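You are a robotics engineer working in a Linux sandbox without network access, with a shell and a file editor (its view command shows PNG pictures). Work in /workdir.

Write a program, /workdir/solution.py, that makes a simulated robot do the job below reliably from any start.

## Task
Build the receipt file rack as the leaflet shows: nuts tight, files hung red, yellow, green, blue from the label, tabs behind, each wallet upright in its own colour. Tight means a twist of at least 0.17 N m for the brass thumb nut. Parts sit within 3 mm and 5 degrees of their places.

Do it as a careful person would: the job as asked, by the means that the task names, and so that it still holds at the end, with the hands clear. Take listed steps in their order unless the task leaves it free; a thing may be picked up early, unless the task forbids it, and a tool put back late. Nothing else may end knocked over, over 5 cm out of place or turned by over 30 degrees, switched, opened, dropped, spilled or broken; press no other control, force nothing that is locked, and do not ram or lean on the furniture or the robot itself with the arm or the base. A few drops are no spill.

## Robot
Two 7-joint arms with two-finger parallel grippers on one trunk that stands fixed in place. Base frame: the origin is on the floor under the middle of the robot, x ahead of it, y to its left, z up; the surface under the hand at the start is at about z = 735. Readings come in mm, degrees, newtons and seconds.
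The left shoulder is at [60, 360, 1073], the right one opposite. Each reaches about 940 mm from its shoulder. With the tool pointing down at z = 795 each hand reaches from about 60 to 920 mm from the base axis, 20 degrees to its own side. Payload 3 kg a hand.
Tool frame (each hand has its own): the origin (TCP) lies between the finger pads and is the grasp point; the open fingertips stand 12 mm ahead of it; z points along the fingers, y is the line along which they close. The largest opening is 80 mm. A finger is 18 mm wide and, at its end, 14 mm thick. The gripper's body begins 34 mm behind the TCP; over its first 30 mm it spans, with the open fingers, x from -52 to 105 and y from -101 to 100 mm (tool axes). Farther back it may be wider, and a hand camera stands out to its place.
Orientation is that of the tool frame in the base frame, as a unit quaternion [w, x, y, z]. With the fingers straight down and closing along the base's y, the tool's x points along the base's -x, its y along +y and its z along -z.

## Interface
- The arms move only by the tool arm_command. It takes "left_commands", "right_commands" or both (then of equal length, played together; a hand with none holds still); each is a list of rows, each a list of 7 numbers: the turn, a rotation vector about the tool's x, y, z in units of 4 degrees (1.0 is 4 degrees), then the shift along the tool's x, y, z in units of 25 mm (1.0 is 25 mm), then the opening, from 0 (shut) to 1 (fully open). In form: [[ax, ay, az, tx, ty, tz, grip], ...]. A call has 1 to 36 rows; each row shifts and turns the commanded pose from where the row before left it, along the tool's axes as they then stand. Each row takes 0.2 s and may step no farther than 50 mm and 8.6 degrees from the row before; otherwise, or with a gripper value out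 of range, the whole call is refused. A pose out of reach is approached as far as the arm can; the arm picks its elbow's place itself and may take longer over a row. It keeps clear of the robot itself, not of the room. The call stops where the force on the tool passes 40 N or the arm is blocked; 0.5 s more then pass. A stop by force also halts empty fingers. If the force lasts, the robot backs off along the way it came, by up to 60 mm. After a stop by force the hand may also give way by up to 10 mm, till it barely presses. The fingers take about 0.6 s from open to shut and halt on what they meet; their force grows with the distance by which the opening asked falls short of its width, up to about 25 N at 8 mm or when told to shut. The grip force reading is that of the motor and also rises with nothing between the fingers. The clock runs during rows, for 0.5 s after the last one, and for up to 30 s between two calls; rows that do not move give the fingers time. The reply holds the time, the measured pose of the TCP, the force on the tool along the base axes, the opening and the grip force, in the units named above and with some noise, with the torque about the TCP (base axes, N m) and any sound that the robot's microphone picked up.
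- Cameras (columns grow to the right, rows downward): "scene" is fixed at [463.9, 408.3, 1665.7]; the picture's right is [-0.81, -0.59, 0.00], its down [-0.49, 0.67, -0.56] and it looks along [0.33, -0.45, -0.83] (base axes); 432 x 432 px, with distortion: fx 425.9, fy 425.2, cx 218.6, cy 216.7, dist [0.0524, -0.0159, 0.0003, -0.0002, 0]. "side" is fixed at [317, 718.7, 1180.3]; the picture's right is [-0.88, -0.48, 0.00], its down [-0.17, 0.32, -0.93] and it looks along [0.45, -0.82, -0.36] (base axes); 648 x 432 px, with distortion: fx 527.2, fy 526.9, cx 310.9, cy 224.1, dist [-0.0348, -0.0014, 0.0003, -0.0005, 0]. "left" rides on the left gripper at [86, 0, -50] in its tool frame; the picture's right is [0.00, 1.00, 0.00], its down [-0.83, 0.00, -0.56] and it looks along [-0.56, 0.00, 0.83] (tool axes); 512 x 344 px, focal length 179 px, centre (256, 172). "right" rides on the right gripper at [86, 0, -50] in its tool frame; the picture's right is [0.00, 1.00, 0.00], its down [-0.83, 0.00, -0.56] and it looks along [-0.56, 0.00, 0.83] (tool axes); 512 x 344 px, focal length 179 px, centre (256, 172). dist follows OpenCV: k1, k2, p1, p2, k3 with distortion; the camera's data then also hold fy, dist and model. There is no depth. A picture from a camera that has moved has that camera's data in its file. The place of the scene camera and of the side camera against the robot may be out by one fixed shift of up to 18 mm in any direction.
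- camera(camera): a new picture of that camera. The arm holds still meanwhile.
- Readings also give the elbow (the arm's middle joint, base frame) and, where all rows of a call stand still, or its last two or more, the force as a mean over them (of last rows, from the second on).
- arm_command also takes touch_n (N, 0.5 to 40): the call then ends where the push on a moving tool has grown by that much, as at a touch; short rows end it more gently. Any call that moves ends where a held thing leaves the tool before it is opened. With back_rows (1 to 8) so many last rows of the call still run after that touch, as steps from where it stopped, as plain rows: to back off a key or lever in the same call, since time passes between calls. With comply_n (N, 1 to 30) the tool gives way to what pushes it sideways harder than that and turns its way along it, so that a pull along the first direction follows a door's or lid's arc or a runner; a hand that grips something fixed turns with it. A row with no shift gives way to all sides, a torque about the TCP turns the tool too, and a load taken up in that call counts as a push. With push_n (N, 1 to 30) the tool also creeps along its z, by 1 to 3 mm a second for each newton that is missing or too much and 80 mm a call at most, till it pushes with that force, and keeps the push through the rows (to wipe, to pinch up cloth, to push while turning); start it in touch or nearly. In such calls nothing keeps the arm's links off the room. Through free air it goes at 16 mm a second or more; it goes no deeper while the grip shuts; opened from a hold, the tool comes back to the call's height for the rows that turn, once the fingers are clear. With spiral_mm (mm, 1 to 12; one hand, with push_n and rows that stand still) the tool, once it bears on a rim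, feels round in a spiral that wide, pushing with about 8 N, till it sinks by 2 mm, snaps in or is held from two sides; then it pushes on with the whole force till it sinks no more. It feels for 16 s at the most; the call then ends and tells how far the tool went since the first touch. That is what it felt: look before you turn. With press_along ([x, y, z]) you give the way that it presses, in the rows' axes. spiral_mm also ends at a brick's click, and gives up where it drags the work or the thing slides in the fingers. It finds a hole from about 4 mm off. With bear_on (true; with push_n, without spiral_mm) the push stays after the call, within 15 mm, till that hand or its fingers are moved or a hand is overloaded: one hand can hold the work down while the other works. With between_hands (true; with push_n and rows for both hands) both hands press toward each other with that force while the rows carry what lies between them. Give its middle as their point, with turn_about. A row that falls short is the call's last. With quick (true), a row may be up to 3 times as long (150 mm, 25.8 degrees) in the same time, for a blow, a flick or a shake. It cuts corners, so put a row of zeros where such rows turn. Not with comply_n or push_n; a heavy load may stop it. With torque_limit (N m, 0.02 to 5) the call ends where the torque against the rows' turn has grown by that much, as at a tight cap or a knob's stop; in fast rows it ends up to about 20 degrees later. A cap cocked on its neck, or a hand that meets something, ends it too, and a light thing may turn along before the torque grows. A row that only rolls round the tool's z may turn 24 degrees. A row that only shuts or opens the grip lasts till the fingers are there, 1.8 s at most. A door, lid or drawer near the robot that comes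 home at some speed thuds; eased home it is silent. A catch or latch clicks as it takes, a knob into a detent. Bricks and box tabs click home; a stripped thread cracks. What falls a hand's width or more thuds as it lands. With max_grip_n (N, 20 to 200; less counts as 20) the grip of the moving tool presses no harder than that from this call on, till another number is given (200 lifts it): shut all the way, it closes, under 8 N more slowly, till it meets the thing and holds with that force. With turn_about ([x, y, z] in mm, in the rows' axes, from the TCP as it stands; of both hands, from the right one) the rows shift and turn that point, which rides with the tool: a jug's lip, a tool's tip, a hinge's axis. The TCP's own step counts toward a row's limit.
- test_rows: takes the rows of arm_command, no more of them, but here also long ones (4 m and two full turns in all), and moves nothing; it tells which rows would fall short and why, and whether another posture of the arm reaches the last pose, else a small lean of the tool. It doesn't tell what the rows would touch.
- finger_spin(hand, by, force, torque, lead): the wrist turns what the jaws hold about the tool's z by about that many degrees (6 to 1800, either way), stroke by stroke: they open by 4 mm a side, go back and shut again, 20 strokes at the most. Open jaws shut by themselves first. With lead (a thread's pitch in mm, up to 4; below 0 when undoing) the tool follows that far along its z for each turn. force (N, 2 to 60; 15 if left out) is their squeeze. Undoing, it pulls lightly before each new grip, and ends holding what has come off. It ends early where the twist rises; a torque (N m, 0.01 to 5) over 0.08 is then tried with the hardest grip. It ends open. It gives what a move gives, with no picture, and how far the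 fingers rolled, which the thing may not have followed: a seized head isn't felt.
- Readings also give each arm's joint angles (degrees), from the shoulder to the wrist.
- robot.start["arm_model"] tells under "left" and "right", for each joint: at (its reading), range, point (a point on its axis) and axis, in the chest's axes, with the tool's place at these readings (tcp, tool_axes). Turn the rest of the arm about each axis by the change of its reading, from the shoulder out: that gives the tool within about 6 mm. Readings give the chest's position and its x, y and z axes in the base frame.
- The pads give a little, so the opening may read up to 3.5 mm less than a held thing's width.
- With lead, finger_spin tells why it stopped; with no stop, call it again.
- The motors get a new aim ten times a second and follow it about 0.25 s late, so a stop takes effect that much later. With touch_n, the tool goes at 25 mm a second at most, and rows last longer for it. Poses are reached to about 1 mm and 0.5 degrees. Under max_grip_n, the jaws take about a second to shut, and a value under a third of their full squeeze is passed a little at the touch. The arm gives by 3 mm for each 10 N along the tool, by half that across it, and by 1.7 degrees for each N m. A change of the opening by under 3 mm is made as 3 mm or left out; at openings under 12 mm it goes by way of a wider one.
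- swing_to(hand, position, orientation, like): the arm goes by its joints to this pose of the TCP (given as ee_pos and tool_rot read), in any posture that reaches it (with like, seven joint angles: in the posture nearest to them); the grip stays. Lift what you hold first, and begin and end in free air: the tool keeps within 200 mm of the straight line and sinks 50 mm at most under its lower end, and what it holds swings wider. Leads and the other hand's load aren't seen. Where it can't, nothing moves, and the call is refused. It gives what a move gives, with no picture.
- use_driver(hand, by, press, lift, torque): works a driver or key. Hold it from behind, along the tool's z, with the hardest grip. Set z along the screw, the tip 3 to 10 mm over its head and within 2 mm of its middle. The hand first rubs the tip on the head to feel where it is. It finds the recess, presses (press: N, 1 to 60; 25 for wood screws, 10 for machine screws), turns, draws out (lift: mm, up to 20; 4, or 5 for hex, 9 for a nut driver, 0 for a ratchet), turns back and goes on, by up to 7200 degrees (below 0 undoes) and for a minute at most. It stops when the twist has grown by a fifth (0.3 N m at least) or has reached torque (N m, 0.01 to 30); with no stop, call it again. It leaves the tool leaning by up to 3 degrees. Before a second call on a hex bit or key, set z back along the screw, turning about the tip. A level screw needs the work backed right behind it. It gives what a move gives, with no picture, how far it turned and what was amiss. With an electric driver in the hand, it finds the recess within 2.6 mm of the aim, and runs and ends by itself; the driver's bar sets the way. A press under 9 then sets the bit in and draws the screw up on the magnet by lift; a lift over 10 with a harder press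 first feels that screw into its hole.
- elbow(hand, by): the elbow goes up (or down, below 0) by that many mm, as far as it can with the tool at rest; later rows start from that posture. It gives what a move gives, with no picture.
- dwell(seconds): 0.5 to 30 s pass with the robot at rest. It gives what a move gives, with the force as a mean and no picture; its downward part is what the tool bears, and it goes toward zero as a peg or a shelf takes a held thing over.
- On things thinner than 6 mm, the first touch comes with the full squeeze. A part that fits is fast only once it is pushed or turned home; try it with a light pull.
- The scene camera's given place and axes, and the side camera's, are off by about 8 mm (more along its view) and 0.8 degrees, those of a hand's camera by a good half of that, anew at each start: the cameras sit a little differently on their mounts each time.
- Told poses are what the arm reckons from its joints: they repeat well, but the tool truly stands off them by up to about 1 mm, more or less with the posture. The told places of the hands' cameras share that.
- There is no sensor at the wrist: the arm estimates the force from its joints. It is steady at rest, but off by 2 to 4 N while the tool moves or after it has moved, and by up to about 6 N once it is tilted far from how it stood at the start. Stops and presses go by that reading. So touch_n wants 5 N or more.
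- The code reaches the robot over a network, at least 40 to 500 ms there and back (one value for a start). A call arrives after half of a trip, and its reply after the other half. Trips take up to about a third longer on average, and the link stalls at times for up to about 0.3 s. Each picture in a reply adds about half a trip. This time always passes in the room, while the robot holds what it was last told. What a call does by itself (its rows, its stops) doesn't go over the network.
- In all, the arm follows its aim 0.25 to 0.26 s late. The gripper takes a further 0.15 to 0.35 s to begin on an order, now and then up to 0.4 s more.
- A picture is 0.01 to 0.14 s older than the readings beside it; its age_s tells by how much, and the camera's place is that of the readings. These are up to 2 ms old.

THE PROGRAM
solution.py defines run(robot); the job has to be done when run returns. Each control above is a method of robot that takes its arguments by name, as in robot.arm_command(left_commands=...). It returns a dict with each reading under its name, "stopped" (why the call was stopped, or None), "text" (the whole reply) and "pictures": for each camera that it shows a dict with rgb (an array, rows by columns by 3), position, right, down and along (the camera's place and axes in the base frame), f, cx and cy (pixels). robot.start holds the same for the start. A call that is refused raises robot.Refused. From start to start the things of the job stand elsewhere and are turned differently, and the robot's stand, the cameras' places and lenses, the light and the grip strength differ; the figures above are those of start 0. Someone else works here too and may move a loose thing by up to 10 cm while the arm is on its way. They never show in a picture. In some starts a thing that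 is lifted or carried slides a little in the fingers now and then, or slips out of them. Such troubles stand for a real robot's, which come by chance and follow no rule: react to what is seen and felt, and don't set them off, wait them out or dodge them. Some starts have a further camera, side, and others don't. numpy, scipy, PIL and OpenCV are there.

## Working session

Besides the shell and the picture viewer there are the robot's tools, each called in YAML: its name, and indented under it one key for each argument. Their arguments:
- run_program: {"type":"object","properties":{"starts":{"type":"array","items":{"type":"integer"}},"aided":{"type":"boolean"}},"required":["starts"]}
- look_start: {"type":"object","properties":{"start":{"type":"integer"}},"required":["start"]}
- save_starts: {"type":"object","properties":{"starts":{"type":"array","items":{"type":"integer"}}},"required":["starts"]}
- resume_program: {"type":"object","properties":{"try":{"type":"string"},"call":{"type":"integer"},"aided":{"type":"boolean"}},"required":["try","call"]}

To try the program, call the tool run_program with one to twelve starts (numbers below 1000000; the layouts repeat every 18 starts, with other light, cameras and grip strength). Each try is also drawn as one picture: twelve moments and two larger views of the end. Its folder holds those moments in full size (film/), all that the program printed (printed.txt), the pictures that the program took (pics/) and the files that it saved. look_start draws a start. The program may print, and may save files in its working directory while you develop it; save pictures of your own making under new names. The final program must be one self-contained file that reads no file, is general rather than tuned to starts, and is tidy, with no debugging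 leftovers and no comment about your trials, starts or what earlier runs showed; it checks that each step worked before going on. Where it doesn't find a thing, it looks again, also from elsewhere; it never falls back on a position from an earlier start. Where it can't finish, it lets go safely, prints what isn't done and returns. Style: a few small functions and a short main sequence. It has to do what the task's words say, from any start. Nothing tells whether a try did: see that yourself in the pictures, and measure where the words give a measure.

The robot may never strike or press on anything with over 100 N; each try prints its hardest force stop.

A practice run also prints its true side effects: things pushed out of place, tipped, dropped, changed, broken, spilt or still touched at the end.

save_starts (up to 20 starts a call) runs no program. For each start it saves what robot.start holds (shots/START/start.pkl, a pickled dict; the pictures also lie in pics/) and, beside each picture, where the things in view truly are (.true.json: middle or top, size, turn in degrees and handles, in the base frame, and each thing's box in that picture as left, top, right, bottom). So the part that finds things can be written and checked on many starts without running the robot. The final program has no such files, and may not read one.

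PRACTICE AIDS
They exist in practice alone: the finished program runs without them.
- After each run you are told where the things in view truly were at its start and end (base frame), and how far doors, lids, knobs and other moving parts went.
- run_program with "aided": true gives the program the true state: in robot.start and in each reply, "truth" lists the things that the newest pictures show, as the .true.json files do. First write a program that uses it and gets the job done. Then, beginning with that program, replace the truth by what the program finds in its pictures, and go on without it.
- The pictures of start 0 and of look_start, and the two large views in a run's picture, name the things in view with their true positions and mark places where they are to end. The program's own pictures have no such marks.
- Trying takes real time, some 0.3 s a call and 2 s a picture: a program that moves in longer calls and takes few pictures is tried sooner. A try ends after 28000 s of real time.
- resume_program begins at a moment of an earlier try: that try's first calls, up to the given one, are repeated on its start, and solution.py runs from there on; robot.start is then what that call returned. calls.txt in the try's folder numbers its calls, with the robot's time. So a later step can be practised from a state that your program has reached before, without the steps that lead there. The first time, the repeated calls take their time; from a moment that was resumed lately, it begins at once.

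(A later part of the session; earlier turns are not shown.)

run_program:
  starts: [180,181,182,183,184,185,186,187,188,189,190,191]

```text
start 180: the program ran to its end; ended at 1875 s after 1004 calls; force stops 0; side effects: none; picture: runs/084_start180/film.png
truly, at the start (base frame, mm): granite weight middle [614.0, -413.0, 759.0], turned -114.0 degrees; square post middle [720.0, -268.0, 826.0], turned -90.0 degrees; square post middle [775.0, -268.0, 826.0], turned -90.0 degrees; square post middle [830.0, -268.0, 826.0], turned -90.0 degrees; square post middle [885.0, -268.0, 826.0], turned -90.0 degrees; file rail middle [610.0, -86.0, 755.0], turned -90.0 degrees; file rail middle [657.0, -86.0, 755.0], turned -90.0 degrees; red receipt file middle [795.0, 187.0, 817.0], turned 0.0 degrees; red paper wallet middle [810.0, -383.0, 812.0], turned 0.0 degrees; yellow receipt file middle [795.0, 319.0, 817.0], turned 0.0 degrees; yellow paper wallet middle [810.0, -487.0, 812.0], turned 0.0 degrees; green receipt file middle [795.0, 121.0, 817.0], turned 0.0 degrees; green paper wallet middle [810.0, -331.0, 812.0], turned 0.0 degrees; blue receipt file middle [795.0, 253.0, 817.0], turned 0.0 degrees; blue paper wallet middle [810.0, -435.0, 812.0], turned 0.0 degrees; brass thumb nut middle [630.0, 279.0, 751.0], turned -90.0 degrees
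truly, at the end (base frame, mm): granite weight middle [802.0, -88.0, 765.0], turned -90.0 degrees; square post middle [855.0, 17.0, 832.0], turned -92.0 degrees; square post middle [691.0, 18.0, 832.0], turned -93.0 degrees; square post middle [690.0, -194.0, 832.0], turned -93.0 degrees; square post middle [854.0, -195.0, 832.0], turned -92.0 degrees; file rail middle [770.0, -194.0, 905.0], turned -180.0 degrees; file rail middle [774.0, 17.0, 905.0], turned 0.0 degrees; red receipt file middle [720.0, -87.0, 863.0], turned -91.0 degrees; red paper wallet middle [722.0, -87.0, 862.0], turned 89.0 degrees; yellow receipt file middle [755.0, -88.0, 863.0], turned -91.0 degrees; yellow paper wallet middle [754.0, -88.0, 862.0], turned 89.0 degrees; green receipt file middle [789.0, -89.0, 863.0], turned -90.0 degrees; green paper wallet middle [789.0, -89.0, 862.0], turned 90.0 degrees; blue receipt file middle [823.0, -89.0, 863.0], turned -90.0 degrees; blue paper wallet middle [823.0, -89.0, 862.0], turned 90.0 degrees; brass thumb nut middle [690.0, -194.0, 915.0], turned -66.0 degrees
the far right nut: the nut is not in sight
the near right nut: the nut lies where the fingers have no room
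The rack is built.

start 181: the program ran to its end; ended at 1836 s after 1053 calls; force stops 0; side effects: none; picture: runs/084_start181/film.png
truly, at the start (base frame, mm): granite weight middle [612.0, -281.0, 759.0], turned 171.0 degrees; square post middle [720.0, -168.0, 826.0], turned -90.0 degrees; square post middle [775.0, -168.0, 826.0], turned -90.0 degrees; square post middle [830.0, -168.0, 826.0], turned -90.0 degrees; square post middle [885.0, -168.0, 826.0], turned -90.0 degrees; file rail middle [610.0, 14.0, 755.0], turned -90.0 degrees; file rail middle [657.0, 14.0, 755.0], turned -90.0 degrees; red receipt file middle [795.0, 287.0, 817.0], turned 0.0 degrees; red paper wallet middle [810.0, -283.0, 812.0], turned 0.0 degrees; yellow receipt file middle [795.0, 419.0, 817.0], turned 0.0 degrees; yellow paper wallet middle [810.0, -387.0, 812.0], turned 0.0 degrees; green receipt file middle [795.0, 221.0, 817.0], turned 0.0 degrees; green paper wallet middle [810.0, -231.0, 812.0], turned 0.0 degrees; blue receipt file middle [795.0, 353.0, 817.0], turned 0.0 degrees; blue paper wallet middle [810.0, -335.0, 812.0], turned 0.0 degrees; brass thumb nut middle [630.0, 379.0, 751.0], turned -90.0 degrees
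truly, at the end (base frame, mm): granite weight middle [801.0, 13.0, 765.0], turned -90.0 degrees; square post middle [854.0, 120.0, 832.0], turned -92.0 degrees; square post middle [689.0, 119.0, 832.0], turned -92.0 degrees; square post middle [689.0, -93.0, 832.0], turned -93.0 degrees; square post middle [854.0, -93.0, 832.0], turned -91.0 degrees; file rail middle [771.0, -93.0, 905.0], turned -179.0 degrees; file rail middle [772.0, 119.0, 905.0], turned 1.0 degrees; red receipt file middle [720.0, 13.0, 863.0], turned -90.0 degrees; red paper wallet middle [720.0, 13.0, 862.0], turned 90.0 degrees; yellow receipt file middle [754.0, 14.0, 863.0], turned -90.0 degrees; yellow paper wallet middle [754.0, 14.0, 862.0], turned 90.0 degrees; green receipt file middle [788.0, 14.0, 863.0], turned -90.0 degrees; green paper wallet middle [788.0, 14.0, 862.0], turned 90.0 degrees; blue receipt file middle [823.0, 14.0, 863.0], turned -90.0 degrees; blue paper wallet middle [822.0, 14.0, 862.0], turned 90.0 degrees; brass thumb nut middle [689.0, -93.0, 915.0], turned -40.0 degrees
The rack is built.

start 182: the program ran to its end; ended at 1692 s after 920 calls; force stops 0; side effects: none; picture: runs/084_start182/film.png
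truly, at the start (base frame, mm): granite weight middle [663.0, -397.0, 759.0], turned -99.0 degrees; square post middle [720.0, -268.0, 826.0], turned -90.0 degrees; square post middle [775.0, -268.0, 826.0], turned -90.0 degrees; square post middle [830.0, -268.0, 826.0], turned -90.0 degrees; square post middle [885.0, -268.0, 826.0], turned -90.0 degrees; file rail middle [610.0, -86.0, 755.0], turned -90.0 degrees; file rail middle [657.0, -86.0, 755.0], turned -90.0 degrees; red receipt file middle [795.0, 187.0, 817.0], turned 0.0 degrees; red paper wallet middle [810.0, -383.0, 812.0], turned 0.0 degrees; yellow receipt file middle [795.0, 319.0, 817.0], turned 0.0 degrees; yellow paper wallet middle [810.0, -487.0, 812.0], turned 0.0 degrees; green receipt file middle [795.0, 121.0, 817.0], turned 0.0 degrees; green paper wallet middle [810.0, -331.0, 812.0], turned 0.0 degrees; blue receipt file middle [795.0, 253.0, 817.0], turned 0.0 degrees; blue paper wallet middle [810.0, -435.0, 812.0], turned 0.0 degrees; brass thumb nut middle [639.0, 283.0, 751.0], turned -100.0 degrees
truly, at the end (base frame, mm): granite weight middle [801.0, -87.0, 765.0], turned -90.0 degrees; square post middle [854.0, 18.0, 832.0], turned -93.0 degrees; square post middle [690.0, 18.0, 832.0], turned -93.0 degrees; square post middle [690.0, -194.0, 832.0], turned -93.0 degrees; square post middle [854.0, -194.0, 832.0], turned -92.0 degrees; file rail middle [771.0, -194.0, 905.0], turned -179.0 degrees; file rail middle [773.0, 18.0, 905.0], turned 1.0 degrees; red receipt file middle [721.0, -87.0, 863.0], turned -90.0 degrees; red paper wallet middle [720.0, -88.0, 862.0], turned 90.0 degrees; yellow receipt file middle [755.0, -88.0, 863.0], turned -90.0 degrees;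 yellow paper wallet middle [754.0, -89.0, 862.0], turned 90.0 degrees; green receipt file middle [789.0, -87.0, 863.0], turned -90.0 degrees; green paper wallet middle [788.0, -87.0, 862.0], turned 90.0 degrees; blue receipt file middle [823.0, -88.0, 863.0], turned -90.0 degrees; blue paper wallet middle [822.0, -89.0, 862.0], turned 90.0 degrees; brass thumb nut middle [690.0, 18.0, 915.0], turned -115.0 degrees
The rack is built.

start 183: the program ran to its end; ended at 1760 s after 992 calls; force stops 0; side effects: none; picture: runs/084_start183/film.png
truly, at the start (base frame, mm): granite weight middle [672.0, -371.0, 759.0], turned -108.0 degrees; square post middle [720.0, -168.0, 826.0], turned -90.0 degrees; square post middle [775.0, -168.0, 826.0], turned -90.0 degrees; square post middle [830.0, -168.0, 826.0], turned -90.0 degrees; square post middle [885.0, -168.0, 826.0], turned -90.0 degrees; file rail middle [610.0, 14.0, 755.0], turned -90.0 degrees; file rail middle [657.0, 14.0, 755.0], turned -90.0 degrees; red receipt file middle [795.0, 287.0, 817.0], turned 0.0 degrees; red paper wallet middle [810.0, -283.0, 812.0], turned 0.0 degrees; yellow receipt file middle [795.0, 419.0, 817.0], turned 0.0 degrees; yellow paper wallet middle [810.0, -387.0, 812.0], turned 0.0 degrees; green receipt file middle [795.0, 221.0, 817.0], turned 0.0 degrees; green paper wallet middle [810.0, -231.0, 812.0], turned 0.0 degrees; blue receipt file middle [795.0, 353.0, 817.0], turned 0.0 degrees; blue paper wallet middle [810.0, -335.0, 812.0], turned 0.0 degrees; brass thumb nut middle [630.0, 379.0, 751.0], turned -90.0 degrees
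truly, at the end (base frame, mm): granite weight middle [802.0, 12.0, 765.0], turned -90.0 degrees; square post middle [854.0, 118.0, 832.0], turned -92.0 degrees; square post middle [690.0, 117.0, 832.0], turned -92.0 degrees; square post middle [690.0, -94.0, 832.0], turned -93.0 degrees; square post middle [854.0, -94.0, 832.0], turned -92.0 degrees; file rail middle [771.0, -94.0, 905.0], turned -180.0 degrees; file rail middle [773.0, 118.0, 905.0], turned 1.0 degrees; red receipt file middle [720.0, 10.0, 863.0], turned -90.0 degrees; red paper wallet middle [720.0, 10.0, 862.0], turned 90.0 degrees; yellow receipt file middle [754.0, 11.0, 863.0], turned -90.0 degrees; yellow paper wallet middle [755.0, 10.0, 862.0], turned 90.0 degrees; green receipt file middle [790.0, 12.0, 863.0], turned -90.0 degrees; green paper wallet middle [789.0, 11.0, 862.0], turned 90.0 degrees; blue receipt file middle [822.0, 11.0, 863.0], turned -90.0 degrees; blue paper wallet middle [822.0, 10.0, 862.0], turned 90.0 degrees; brass thumb nut middle [690.0, -94.0, 915.0], turned -47.0 degrees
the weight: the weight cannot be got at
the blue wallet: it found no way there; nothing moved
The rack is built.

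start 184: the program ran to its end; ended at 1676 s after 950 calls; force stops 0; side effects: none; picture: runs/084_start184/film.png
truly, at the start (base frame, mm): granite weight middle [645.0, -433.0, 759.0], turned -115.0 degrees; square post middle [720.0, -218.0, 826.0], turned -90.0 degrees; square post middle [775.0, -218.0, 826.0], turned -90.0 degrees; square post middle [830.0, -218.0, 826.0], turned -90.0 degrees; square post middle [885.0, -218.0, 826.0], turned -90.0 degrees; file rail middle [610.0, -36.0, 755.0], turned -90.0 degrees; file rail middle [657.0, -36.0, 755.0], turned -90.0 degrees; red receipt file middle [795.0, 237.0, 817.0], turned 0.0 degrees; red paper wallet middle [810.0, -333.0, 812.0], turned 0.0 degrees; yellow receipt file middle [795.0, 369.0, 817.0], turned 0.0 degrees; yellow paper wallet middle [810.0, -437.0, 812.0], turned 0.0 degrees; green receipt file middle [795.0, 171.0, 817.0], turned 0.0 degrees; green paper wallet middle [810.0, -281.0, 812.0], turned 0.0 degrees; blue receipt file middle [795.0, 303.0, 817.0], turned 0.0 degrees; blue paper wallet middle [810.0, -385.0, 812.0], turned 0.0 degrees; brass thumb nut middle [630.0, 329.0, 751.0], turned -90.0 degrees
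truly, at the end (base frame, mm): granite weight middle [802.0, -38.0, 765.0], turned -90.0 degrees; square post middle [856.0, 68.0, 832.0], turned -92.0 degrees; square post middle [691.0, 69.0, 832.0], turned -93.0 degrees; square post middle [690.0, -143.0, 832.0], turned -93.0 degrees; square post middle [854.0, -144.0, 832.0], turned -93.0 degrees; file rail middle [771.0, -144.0, 905.0], turned -180.0 degrees; file rail middle [773.0, 68.0, 905.0], turned 0.0 degrees; red receipt file middle [722.0, -39.0, 863.0], turned -91.0 degrees; red paper wallet middle [720.0, -38.0, 862.0], turned 89.0 degrees; yellow receipt file middle [756.0, -37.0, 863.0], turned -91.0 degrees; yellow paper wallet middle [756.0, -37.0, 862.0], turned 89.0 degrees; green receipt file middle [789.0, -39.0, 863.0], turned -91.0 degrees; green paper wallet middle [789.0, -38.0, 862.0], turned 89.0 degrees; blue receipt file middle [824.0, -38.0, 863.0], turned -90.0 degrees; blue paper wallet middle [824.0, -38.0, 862.0], turned 89.0 degrees; brass thumb nut middle [854.0, -144.0, 915.0], turned -58.0 degrees
The rack is built.

start 185: the program ran to its end; ended at 1746 s after 928 calls; force stops 0; side effects: none; picture: runs/084_start185/film.png
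truly, at the start (base frame, mm): granite weight middle [626.0, -325.0, 759.0], turned 152.0 degrees; square post middle [720.0, -168.0, 826.0], turned -90.0 degrees; square post middle [775.0, -168.0, 826.0], turned -90.0 degrees; square post middle [830.0, -168.0, 826.0], turned -90.0 degrees; square post middle [885.0, -168.0, 826.0], turned -90.0 degrees; file rail middle [610.0, 14.0, 755.0], turned -90.0 degrees; file rail middle [657.0, 14.0, 755.0], turned -90.0 degrees; red receipt file middle [795.0, 287.0, 817.0], turned 0.0 degrees; red paper wallet middle [810.0, -283.0, 812.0], turned 0.0 degrees; yellow receipt file middle [795.0, 419.0, 817.0], turned 0.0 degrees; yellow paper wallet middle [810.0, -387.0, 812.0], turned 0.0 degrees; green receipt file middle [795.0, 221.0, 817.0], turned 0.0 degrees; green paper wallet middle [810.0, -231.0, 812.0], turned 0.0 degrees; blue receipt file middle [795.0, 353.0, 817.0], turned 0.0 degrees; blue paper wallet middle [810.0, -335.0, 812.0], turned 0.0 degrees; brass thumb nut middle [630.0, 379.0, 751.0], turned -90.0 degrees
truly, at the end (base frame, mm): granite weight middle [803.0, 14.0, 765.0], turned -90.0 degrees; square post middle [855.0, 120.0, 832.0], turned -92.0 degrees; square post middle [692.0, 120.0, 832.0], turned -93.0 degrees; square post middle [691.0, -92.0, 832.0], turned -93.0 degrees; square post middle [855.0, -92.0, 832.0], turned -92.0 degrees; file rail middle [772.0, -92.0, 905.0], turned -179.0 degrees; file rail middle [773.0, 120.0, 905.0], turned 1.0 degrees; red receipt file middle [723.0, 14.0, 863.0], turned -90.0 degrees; red paper wallet middle [723.0, 13.0, 862.0], turned 90.0 degrees; yellow receipt file middle [757.0, 14.0, 863.0], turned -90.0 degrees; yellow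 paper wallet middle [756.0, 14.0, 862.0], turned 90.0 degrees; green receipt file middle [790.0, 13.0, 863.0], turned -90.0 degrees; green paper wallet middle [790.0, 13.0, 862.0], turned 90.0 degrees; blue receipt file middle [824.0, 14.0, 863.0], turned -90.0 degrees; blue paper wallet middle [824.0, 13.0, 862.0], turned 90.0 degrees; brass thumb nut middle [855.0, -92.0, 915.0], turned -46.0 degrees
the near right nut: the nut is not in sight
The rack is built.

start 186: the program ran to its end; ended at 1905 s after 988 calls; force stops 0; side effects: none; picture: runs/084_start186/film.png
truly, at the start (base frame, mm): granite weight middle [644.0, -354.0, 759.0], turned 119.0 degrees; square post middle [720.0, -168.0, 826.0], turned -90.0 degrees; square post middle [775.0, -168.0, 826.0], turned -90.0 degrees; square post middle [830.0, -168.0, 826.0], turned -90.0 degrees; square post middle [885.0, -168.0, 826.0], turned -90.0 degrees; file rail middle [610.0, 14.0, 755.0], turned -90.0 degrees; file rail middle [657.0, 14.0, 755.0], turned -90.0 degrees; red receipt file middle [795.0, 287.0, 817.0], turned 0.0 degrees; red paper wallet middle [810.0, -283.0, 812.0], turned 0.0 degrees; yellow receipt file middle [795.0, 419.0, 817.0], turned 0.0 degrees; yellow paper wallet middle [810.0, -387.0, 812.0], turned 0.0 degrees; green receipt file middle [795.0, 221.0, 817.0], turned 0.0 degrees; green paper wallet middle [810.0, -231.0, 812.0], turned 0.0 degrees; blue receipt file middle [795.0, 353.0, 817.0], turned 0.0 degrees; blue paper wallet middle [810.0, -335.0, 812.0], turned 0.0 degrees; brass thumb nut middle [642.0, 397.0, 751.0], turned 102.0 degrees
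truly, at the end (base frame, mm): granite weight middle [803.0, 13.0, 765.0], turned -90.0 degrees; square post middle [855.0, 119.0, 832.0], turned -91.0 degrees; square post middle [691.0, 118.0, 832.0], turned -92.0 degrees; square post middle [692.0, -94.0, 832.0], turned -92.0 degrees; square post middle [856.0, -93.0, 832.0], turned -91.0 degrees; file rail middle [773.0, -94.0, 905.0], turned -179.0 degrees; file rail middle [772.0, 118.0, 905.0], turned 1.0 degrees; red receipt file middle [723.0, 12.0, 863.0], turned -90.0 degrees; red paper wallet middle [723.0, 12.0, 862.0], turned 90.0 degrees; yellow receipt file middle [757.0, 12.0, 863.0], turned -90.0 degrees; yellow paper wallet middle [758.0, 11.0, 862.0], turned 91.0 degrees; green receipt file middle [790.0, 12.0, 863.0], turned -90.0 degrees; green paper wallet middle [791.0, 11.0, 862.0], turned 90.0 degrees; blue receipt file middle [825.0, 13.0, 863.0], turned -90.0 degrees; blue paper wallet middle [825.0, 11.0, 862.0], turned 90.0 degrees; brass thumb nut middle [856.0, -93.0, 915.0], turned 148.0 degrees
The rack is built.

start 187: the program ran to its end; ended at 2209 s after 1242 calls; force stops 0; side effects: none; picture: runs/084_start187/film.png
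truly, at the start (base frame, mm): granite weight middle [617.0, -306.0, 759.0], turned -13.0 degrees; square post middle [720.0, -168.0, 826.0], turned -90.0 degrees; square post middle [775.0, -168.0, 826.0], turned -90.0 degrees; square post middle [830.0, -168.0, 826.0], turned -90.0 degrees; square post middle [885.0, -168.0, 826.0], turned -90.0 degrees; file rail middle [610.0, 14.0, 755.0], turned -90.0 degrees; file rail middle [657.0, 14.0, 755.0], turned -90.0 degrees; red receipt file middle [795.0, 287.0, 817.0], turned 0.0 degrees; red paper wallet middle [810.0, -283.0, 812.0], turned 0.0 degrees; yellow receipt file middle [795.0, 419.0, 817.0], turned 0.0 degrees; yellow paper wallet middle [810.0, -387.0, 812.0], turned 0.0 degrees; green receipt file middle [795.0, 221.0, 817.0], turned 0.0 degrees; green paper wallet middle [810.0, -231.0, 812.0], turned 0.0 degrees; blue receipt file middle [795.0, 353.0, 817.0], turned 0.0 degrees; blue paper wallet middle [810.0, -335.0, 812.0], turned 0.0 degrees; brass thumb nut middle [630.0, 379.0, 751.0], turned -90.0 degrees
truly, at the end (base frame, mm): granite weight middle [803.0, 12.0, 765.0], turned 90.0 degrees; square post middle [855.0, 119.0, 832.0], turned -93.0 degrees; square post middle [692.0, 120.0, 832.0], turned -93.0 degrees; square post middle [690.0, -92.0, 832.0], turned -93.0 degrees; square post middle [854.0, -93.0, 832.0], turned -93.0 degrees; file rail middle [771.0, -93.0, 905.0], turned -180.0 degrees; file rail middle [774.0, 119.0, 905.0], turned 0.0 degrees; red receipt file middle [722.0, 13.0, 863.0], turned -91.0 degrees; red paper wallet middle [723.0, 13.0, 862.0], turned 89.0 degrees; yellow receipt file middle [755.0, 13.0, 863.0], turned -91.0 degrees; yellow paper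 wallet middle [756.0, 14.0, 862.0], turned 90.0 degrees; green receipt file middle [789.0, 13.0, 863.0], turned -91.0 degrees; green paper wallet middle [791.0, 13.0, 862.0], turned 90.0 degrees; blue receipt file middle [824.0, 13.0, 863.0], turned -90.0 degrees; blue paper wallet middle [824.0, 12.0, 862.0], turned 90.0 degrees; brass thumb nut middle [853.0, -93.0, 915.0], turned -52.0 degrees
the far left nut: the nut slipped out of the fingers
the far left nut: the nut cannot be put to rights
The rack is built.

start 188: the program ran to its end; ended at 1898 s after 1072 calls; force stops 0; side effects: none; picture: runs/084_start188/film.png
truly, at the start (base frame, mm): granite weight middle [623.0, -286.0, 759.0], turned -12.0 degrees; square post middle [720.0, -118.0, 826.0], turned -90.0 degrees; square post middle [775.0, -118.0, 826.0], turned -90.0 degrees; square post middle [830.0, -118.0, 826.0], turned -90.0 degrees; square post middle [885.0, -118.0, 826.0], turned -90.0 degrees; file rail middle [610.0, 64.0, 755.0], turned -90.0 degrees; file rail middle [657.0, 64.0, 755.0], turned -90.0 degrees; red receipt file middle [795.0, 337.0, 817.0], turned 0.0 degrees; red paper wallet middle [810.0, -233.0, 812.0], turned 0.0 degrees; yellow receipt file middle [795.0, 469.0, 817.0], turned 0.0 degrees; yellow paper wallet middle [810.0, -337.0, 812.0], turned 0.0 degrees; green receipt file middle [795.0, 271.0, 817.0], turned 0.0 degrees; green paper wallet middle [810.0, -181.0, 812.0], turned 0.0 degrees; blue receipt file middle [795.0, 403.0, 817.0], turned 0.0 degrees; blue paper wallet middle [810.0, -285.0, 812.0], turned 0.0 degrees; brass thumb nut middle [630.0, 429.0, 751.0], turned -90.0 degrees
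truly, at the end (base frame, mm): granite weight middle [803.0, 63.0, 765.0], turned 90.0 degrees; square post middle [855.0, 169.0, 832.0], turned -92.0 degrees; square post middle [691.0, 170.0, 832.0], turned -93.0 degrees; square post middle [690.0, -42.0, 832.0], turned -93.0 degrees; square post middle [854.0, -43.0, 832.0], turned -92.0 degrees; file rail middle [771.0, -42.0, 905.0], turned -180.0 degrees; file rail middle [773.0, 170.0, 905.0], turned 1.0 degrees; red receipt file middle [721.0, 62.0, 863.0], turned -90.0 degrees; red paper wallet middle [721.0, 62.0, 862.0], turned 90.0 degrees; yellow receipt file middle [755.0, 63.0, 863.0], turned -90.0 degrees; yellow paper wallet middle [756.0, 63.0, 862.0], turned 90.0 degrees; green receipt file middle [788.0, 64.0, 863.0], turned -90.0 degrees; green paper wallet middle [788.0, 64.0, 862.0], turned 90.0 degrees; blue receipt file middle [823.0, 63.0, 863.0], turned -90.0 degrees; blue paper wallet middle [823.0, 63.0, 862.0], turned 90.0 degrees; brass thumb nut middle [854.0, -43.0, 915.0], turned -55.0 degrees
the near right nut: the nut is not in sight
The rack is built.

start 189: the program ran to its end; ended at 1775 s after 878 calls; force stops 0; side effects: none; picture: runs/084_start189/film.png
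truly, at the start (base frame, mm): granite weight middle [634.0, -324.0, 759.0], turned 3.0 degrees; square post middle [720.0, -168.0, 826.0], turned -90.0 degrees; square post middle [775.0, -168.0, 826.0], turned -90.0 degrees; square post middle [830.0, -168.0, 826.0], turned -90.0 degrees; square post middle [885.0, -168.0, 826.0], turned -90.0 degrees; file rail middle [610.0, 14.0, 755.0], turned -90.0 degrees; file rail middle [657.0, 14.0, 755.0], turned -90.0 degrees; red receipt file middle [795.0, 287.0, 817.0], turned 0.0 degrees; red paper wallet middle [810.0, -283.0, 812.0], turned 0.0 degrees; yellow receipt file middle [795.0, 419.0, 817.0], turned 0.0 degrees; yellow paper wallet middle [810.0, -387.0, 812.0], turned 0.0 degrees; green receipt file middle [795.0, 221.0, 817.0], turned 0.0 degrees; green paper wallet middle [810.0, -231.0, 812.0], turned 0.0 degrees; blue receipt file middle [795.0, 353.0, 817.0], turned 0.0 degrees; blue paper wallet middle [810.0, -335.0, 812.0], turned 0.0 degrees; brass thumb nut middle [618.0, 398.0, 751.0], turned 65.0 degrees
truly, at the end (base frame, mm): granite weight middle [803.0, 12.0, 765.0], turned 89.0 degrees; square post middle [856.0, 117.0, 832.0], turned -91.0 degrees; square post middle [693.0, 118.0, 832.0], turned -93.0 degrees; square post middle [691.0, -94.0, 832.0], turned -93.0 degrees; square post middle [855.0, -95.0, 832.0], turned -92.0 degrees; file rail middle [771.0, -94.0, 905.0], turned -180.0 degrees; file rail middle [773.0, 118.0, 905.0], turned 0.0 degrees; red receipt file middle [722.0, 12.0, 863.0], turned -91.0 degrees; red paper wallet middle [722.0, 11.0, 862.0], turned 90.0 degrees; yellow receipt file middle [758.0, 12.0, 863.0], turned -91.0 degrees; yellow paper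 wallet middle [757.0, 12.0, 862.0], turned 89.0 degrees; green receipt file middle [790.0, 12.0, 863.0], turned -91.0 degrees; green paper wallet middle [791.0, 11.0, 862.0], turned 89.0 degrees; blue receipt file middle [825.0, 11.0, 863.0], turned -91.0 degrees; blue paper wallet middle [825.0, 10.0, 862.0], turned 89.0 degrees; brass thumb nut middle [691.0, -94.0, 915.0], turned 109.0 degrees
The rack is built.

start 190: the program ran to its end; ended at 1784 s after 971 calls; force stops 0; side effects: none; picture: runs/084_start190/film.png
truly, at the start (base frame, mm): granite weight middle [644.0, -322.0, 759.0], turned 55.0 degrees; square post middle [720.0, -168.0, 826.0], turned -90.0 degrees; square post middle [775.0, -168.0, 826.0], turned -90.0 degrees; square post middle [830.0, -168.0, 826.0], turned -90.0 degrees; square post middle [885.0, -168.0, 826.0], turned -90.0 degrees; file rail middle [610.0, 14.0, 755.0], turned -90.0 degrees; file rail middle [657.0, 14.0, 755.0], turned -90.0 degrees; red receipt file middle [795.0, 287.0, 817.0], turned 0.0 degrees; red paper wallet middle [810.0, -283.0, 812.0], turned 0.0 degrees; yellow receipt file middle [795.0, 419.0, 817.0], turned 0.0 degrees; yellow paper wallet middle [810.0, -387.0, 812.0], turned 0.0 degrees; green receipt file middle [795.0, 221.0, 817.0], turned 0.0 degrees; green paper wallet middle [810.0, -231.0, 812.0], turned 0.0 degrees; blue receipt file middle [795.0, 353.0, 817.0], turned 0.0 degrees; blue paper wallet middle [810.0, -335.0, 812.0], turned 0.0 degrees; brass thumb nut middle [630.0, 379.0, 751.0], turned -90.0 degrees
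truly, at the end (base frame, mm): granite weight middle [803.0, 12.0, 765.0], turned 90.0 degrees; square post middle [855.0, 118.0, 832.0], turned -92.0 degrees; square post middle [692.0, 118.0, 832.0], turned -92.0 degrees; square post middle [690.0, -93.0, 832.0], turned -93.0 degrees; square post middle [854.0, -94.0, 832.0], turned -92.0 degrees; file rail middle [772.0, -94.0, 905.0], turned -180.0 degrees; file rail middle [773.0, 118.0, 905.0], turned 0.0 degrees; red receipt file middle [722.0, 13.0, 863.0], turned -91.0 degrees; red paper wallet middle [722.0, 11.0, 862.0], turned 90.0 degrees; yellow receipt file middle [755.0, 13.0, 863.0], turned -90.0 degrees; yellow paper wallet middle [756.0, 12.0, 862.0], turned 90.0 degrees; green receipt file middle [789.0, 12.0, 863.0], turned -90.0 degrees; green paper wallet middle [789.0, 12.0, 862.0], turned 90.0 degrees; blue receipt file middle [824.0, 13.0, 863.0], turned -90.0 degrees; blue paper wallet middle [824.0, 12.0, 862.0], turned 90.0 degrees; brass thumb nut middle [692.0, 118.0, 915.0], turned -84.0 degrees
The rack is built.

start 191: the program ran to its end; ended at 552 s after 355 calls; force stops 0; side effects: none; picture: runs/084_start191/film.png
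truly, at the start (base frame, mm): granite weight middle [638.0, -258.0, 759.0], turned -114.0 degrees; square post middle [720.0, -168.0, 826.0], turned -90.0 degrees; square post middle [775.0, -168.0, 826.0], turned -90.0 degrees; square post middle [830.0, -168.0, 826.0], turned -90.0 degrees; square post middle [885.0, -168.0, 826.0], turned -90.0 degrees; file rail middle [610.0, 14.0, 755.0], turned -90.0 degrees; file rail middle [657.0, 14.0, 755.0], turned -90.0 degrees; red receipt file middle [795.0, 287.0, 817.0], turned 0.0 degrees; red paper wallet middle [810.0, -283.0, 812.0], turned 0.0 degrees; yellow receipt file middle [795.0, 419.0, 817.0], turned 0.0 degrees; yellow paper wallet middle [810.0, -387.0, 812.0], turned 0.0 degrees; green receipt file middle [795.0, 221.0, 817.0], turned 0.0 degrees; green paper wallet middle [810.0, -231.0, 812.0], turned 0.0 degrees; blue receipt file middle [795.0, 353.0, 817.0], turned 0.0 degrees; blue paper wallet middle [810.0, -335.0, 812.0], turned 0.0 degrees; brass thumb nut middle [630.0, 379.0, 751.0], turned -90.0 degrees
truly, at the end (base frame, mm): granite weight middle [802.0, 11.0, 765.0], turned -90.0 degrees; square post middle [854.0, 117.0, 832.0], turned -90.0 degrees; square post middle [690.0, 117.0, 832.0], turned -90.0 degrees; square post middle [690.0, -94.0, 832.0], turned -90.0 degrees; square post middle [885.0, -168.0, 826.0], turned -90.0 degrees; file rail middle [610.0, 14.0, 755.0], turned -90.0 degrees; file rail middle [657.0, 14.0, 755.0], turned -90.0 degrees; red receipt file middle [795.0, 287.0, 817.0], turned 0.0 degrees; red paper wallet middle [810.0, -283.0, 812.0], turned 0.0 degrees; yellow receipt file middle [795.0, 419.0, 817.0], turned 0.0 degrees; yellow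 paper wallet middle [810.0, -387.0, 812.0], turned 0.0 degrees; green receipt file middle [795.0, 221.0, 817.0], turned 0.0 degrees; green paper wallet middle [810.0, -231.0, 812.0], turned 0.0 degrees; blue receipt file middle [795.0, 353.0, 817.0], turned 0.0 degrees; blue paper wallet middle [810.0, -335.0, 812.0], turned 0.0 degrees; brass thumb nut middle [630.0, 379.0, 751.0], turned -90.0 degrees
the far right post: the post slipped out of the fingers
the far right post: no post stands where one was expected
the far right post: no post stands where one was expected
the far right post: the post is nowhere in sight
the far right post: no post stands where one was expected
the far right post: the post is nowhere in sight
the far right post: no post stands where one was expected
the far right post: no place is free to look from
the far right post: no post stands where one was expected
Not done: the far right post, the right rail, the left rail, the far left nut, the near left nut, the far right nut, the near right nut, the blue file, the green file, the yellow file, the red file, the green wallet, the red wallet, the blue wallet, the yellow wallet
```

```bash
cd /workdir; ls; ls runs | tail -15; cat runs/084_start191/printed.txt; wc -l runs/084_start191/calls.txt; tail -80 runs/084_start191/calls.txt | cut -c1-200
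```

```text
__pycache__
dev
pics
runs
shots
solution.py
src
start0
tools_truth.py
v
083_start153
083_start164
083_start176
084_start180
084_start181
084_start182
084_start183
084_start184
084_start185
084_start186
084_start187
084_start188
084_start189
084_start190
084_start191
the far right post: the post slipped out of the fingers
the far right post: no post stands where one was expected
the far right post: no post stands where one was expected
the far right post: the post is nowhere in sight
the far right post: no post stands where one was expected
the far right post: the post is nowhere in sight
the far right post: no post stands where one was expected
the far right post: no place is free to look from
the far right post: no post stands where one was expected
Not done: the far right post, the right rail, the left rail, the far left nut, the near left nut, the far right nut, the near right nut, the blue file, the green file, the yellow file, the red file, the green wallet, the red wallet, the blue wallet, the yellow wallet
355 runs/084_start191/calls.txt
276 424.1 s arm_command
277 427.5 s arm_command
278 429.1 s swing_to
279 432.7 s arm_command
280 434.5 s arm_command
281 434.9 s camera
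282 437.1 s arm_command
283 438.1 s arm_command
284 438.4 s camera
285 440.4 s arm_command
286 441.4 s arm_command
287 441.7 s camera
288 446.3 s arm_command
289 447.3 s arm_command
290 448.4 s arm_command
291 448.7 s camera
292 450.1 s arm_command
293 451.5 s arm_command
294 454.4 s arm_command
295 456.0 s swing_to
296 459.7 s arm_command
297 460.8 s arm_command
298 461.1 s camera
299 463.2 s arm_command
300 464.3 s arm_command
301 464.6 s camera
302 466.4 s arm_command
303 467.4 s arm_command
304 467.8 s camera
305 473.3 s arm_command
306 474.9 s swing_to
307 478.5 s arm_command
308 479.6 s arm_command
309 479.9 s camera
310 481.7 s arm_command
311 482.7 s arm_command
312 483.1 s camera
313 484.9 s arm_command
314 485.9 s arm_command
315 486.3 s camera
316 491.6 s arm_command
317 494.8 s arm_command
318 496.5 s swing_to
319 497.5 s arm_command
320 501.2 s arm_command
321 502.2 s arm_command
322 502.6 s camera
323 504.7 s arm_command
324 505.8 s arm_command
325 506.1 s camera
326 507.9 s arm_command
327 508.9 s arm_command
328 509.3 s camera
329 513.7 s arm_command
330 514.7 s arm_command
331 515.8 s arm_command
332 516.1 s camera
333 518.1 s arm_command
334 519.3 s arm_command
335 522.2 s arm_command
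336 523.8 s swing_to
337 524.9 s arm_command
338 526.4 s arm_command
339 530.0 s arm_command
340 531.1 s arm_command
341 531.4 s camera
342 533.4 s arm_command
343 534.5 s arm_command
344 534.8 s camera
345 536.6 s arm_command
346 537.7 s arm_command
347 538.0 s camera
348 542.7 s arm_command
349 543.8 s arm_command
350 544.9 s arm_command
351 545.2 s camera
352 546.4 s arm_command
353 547.6 s arm_command
354 550.3 s arm_command
355 551.9 s swing_to
```

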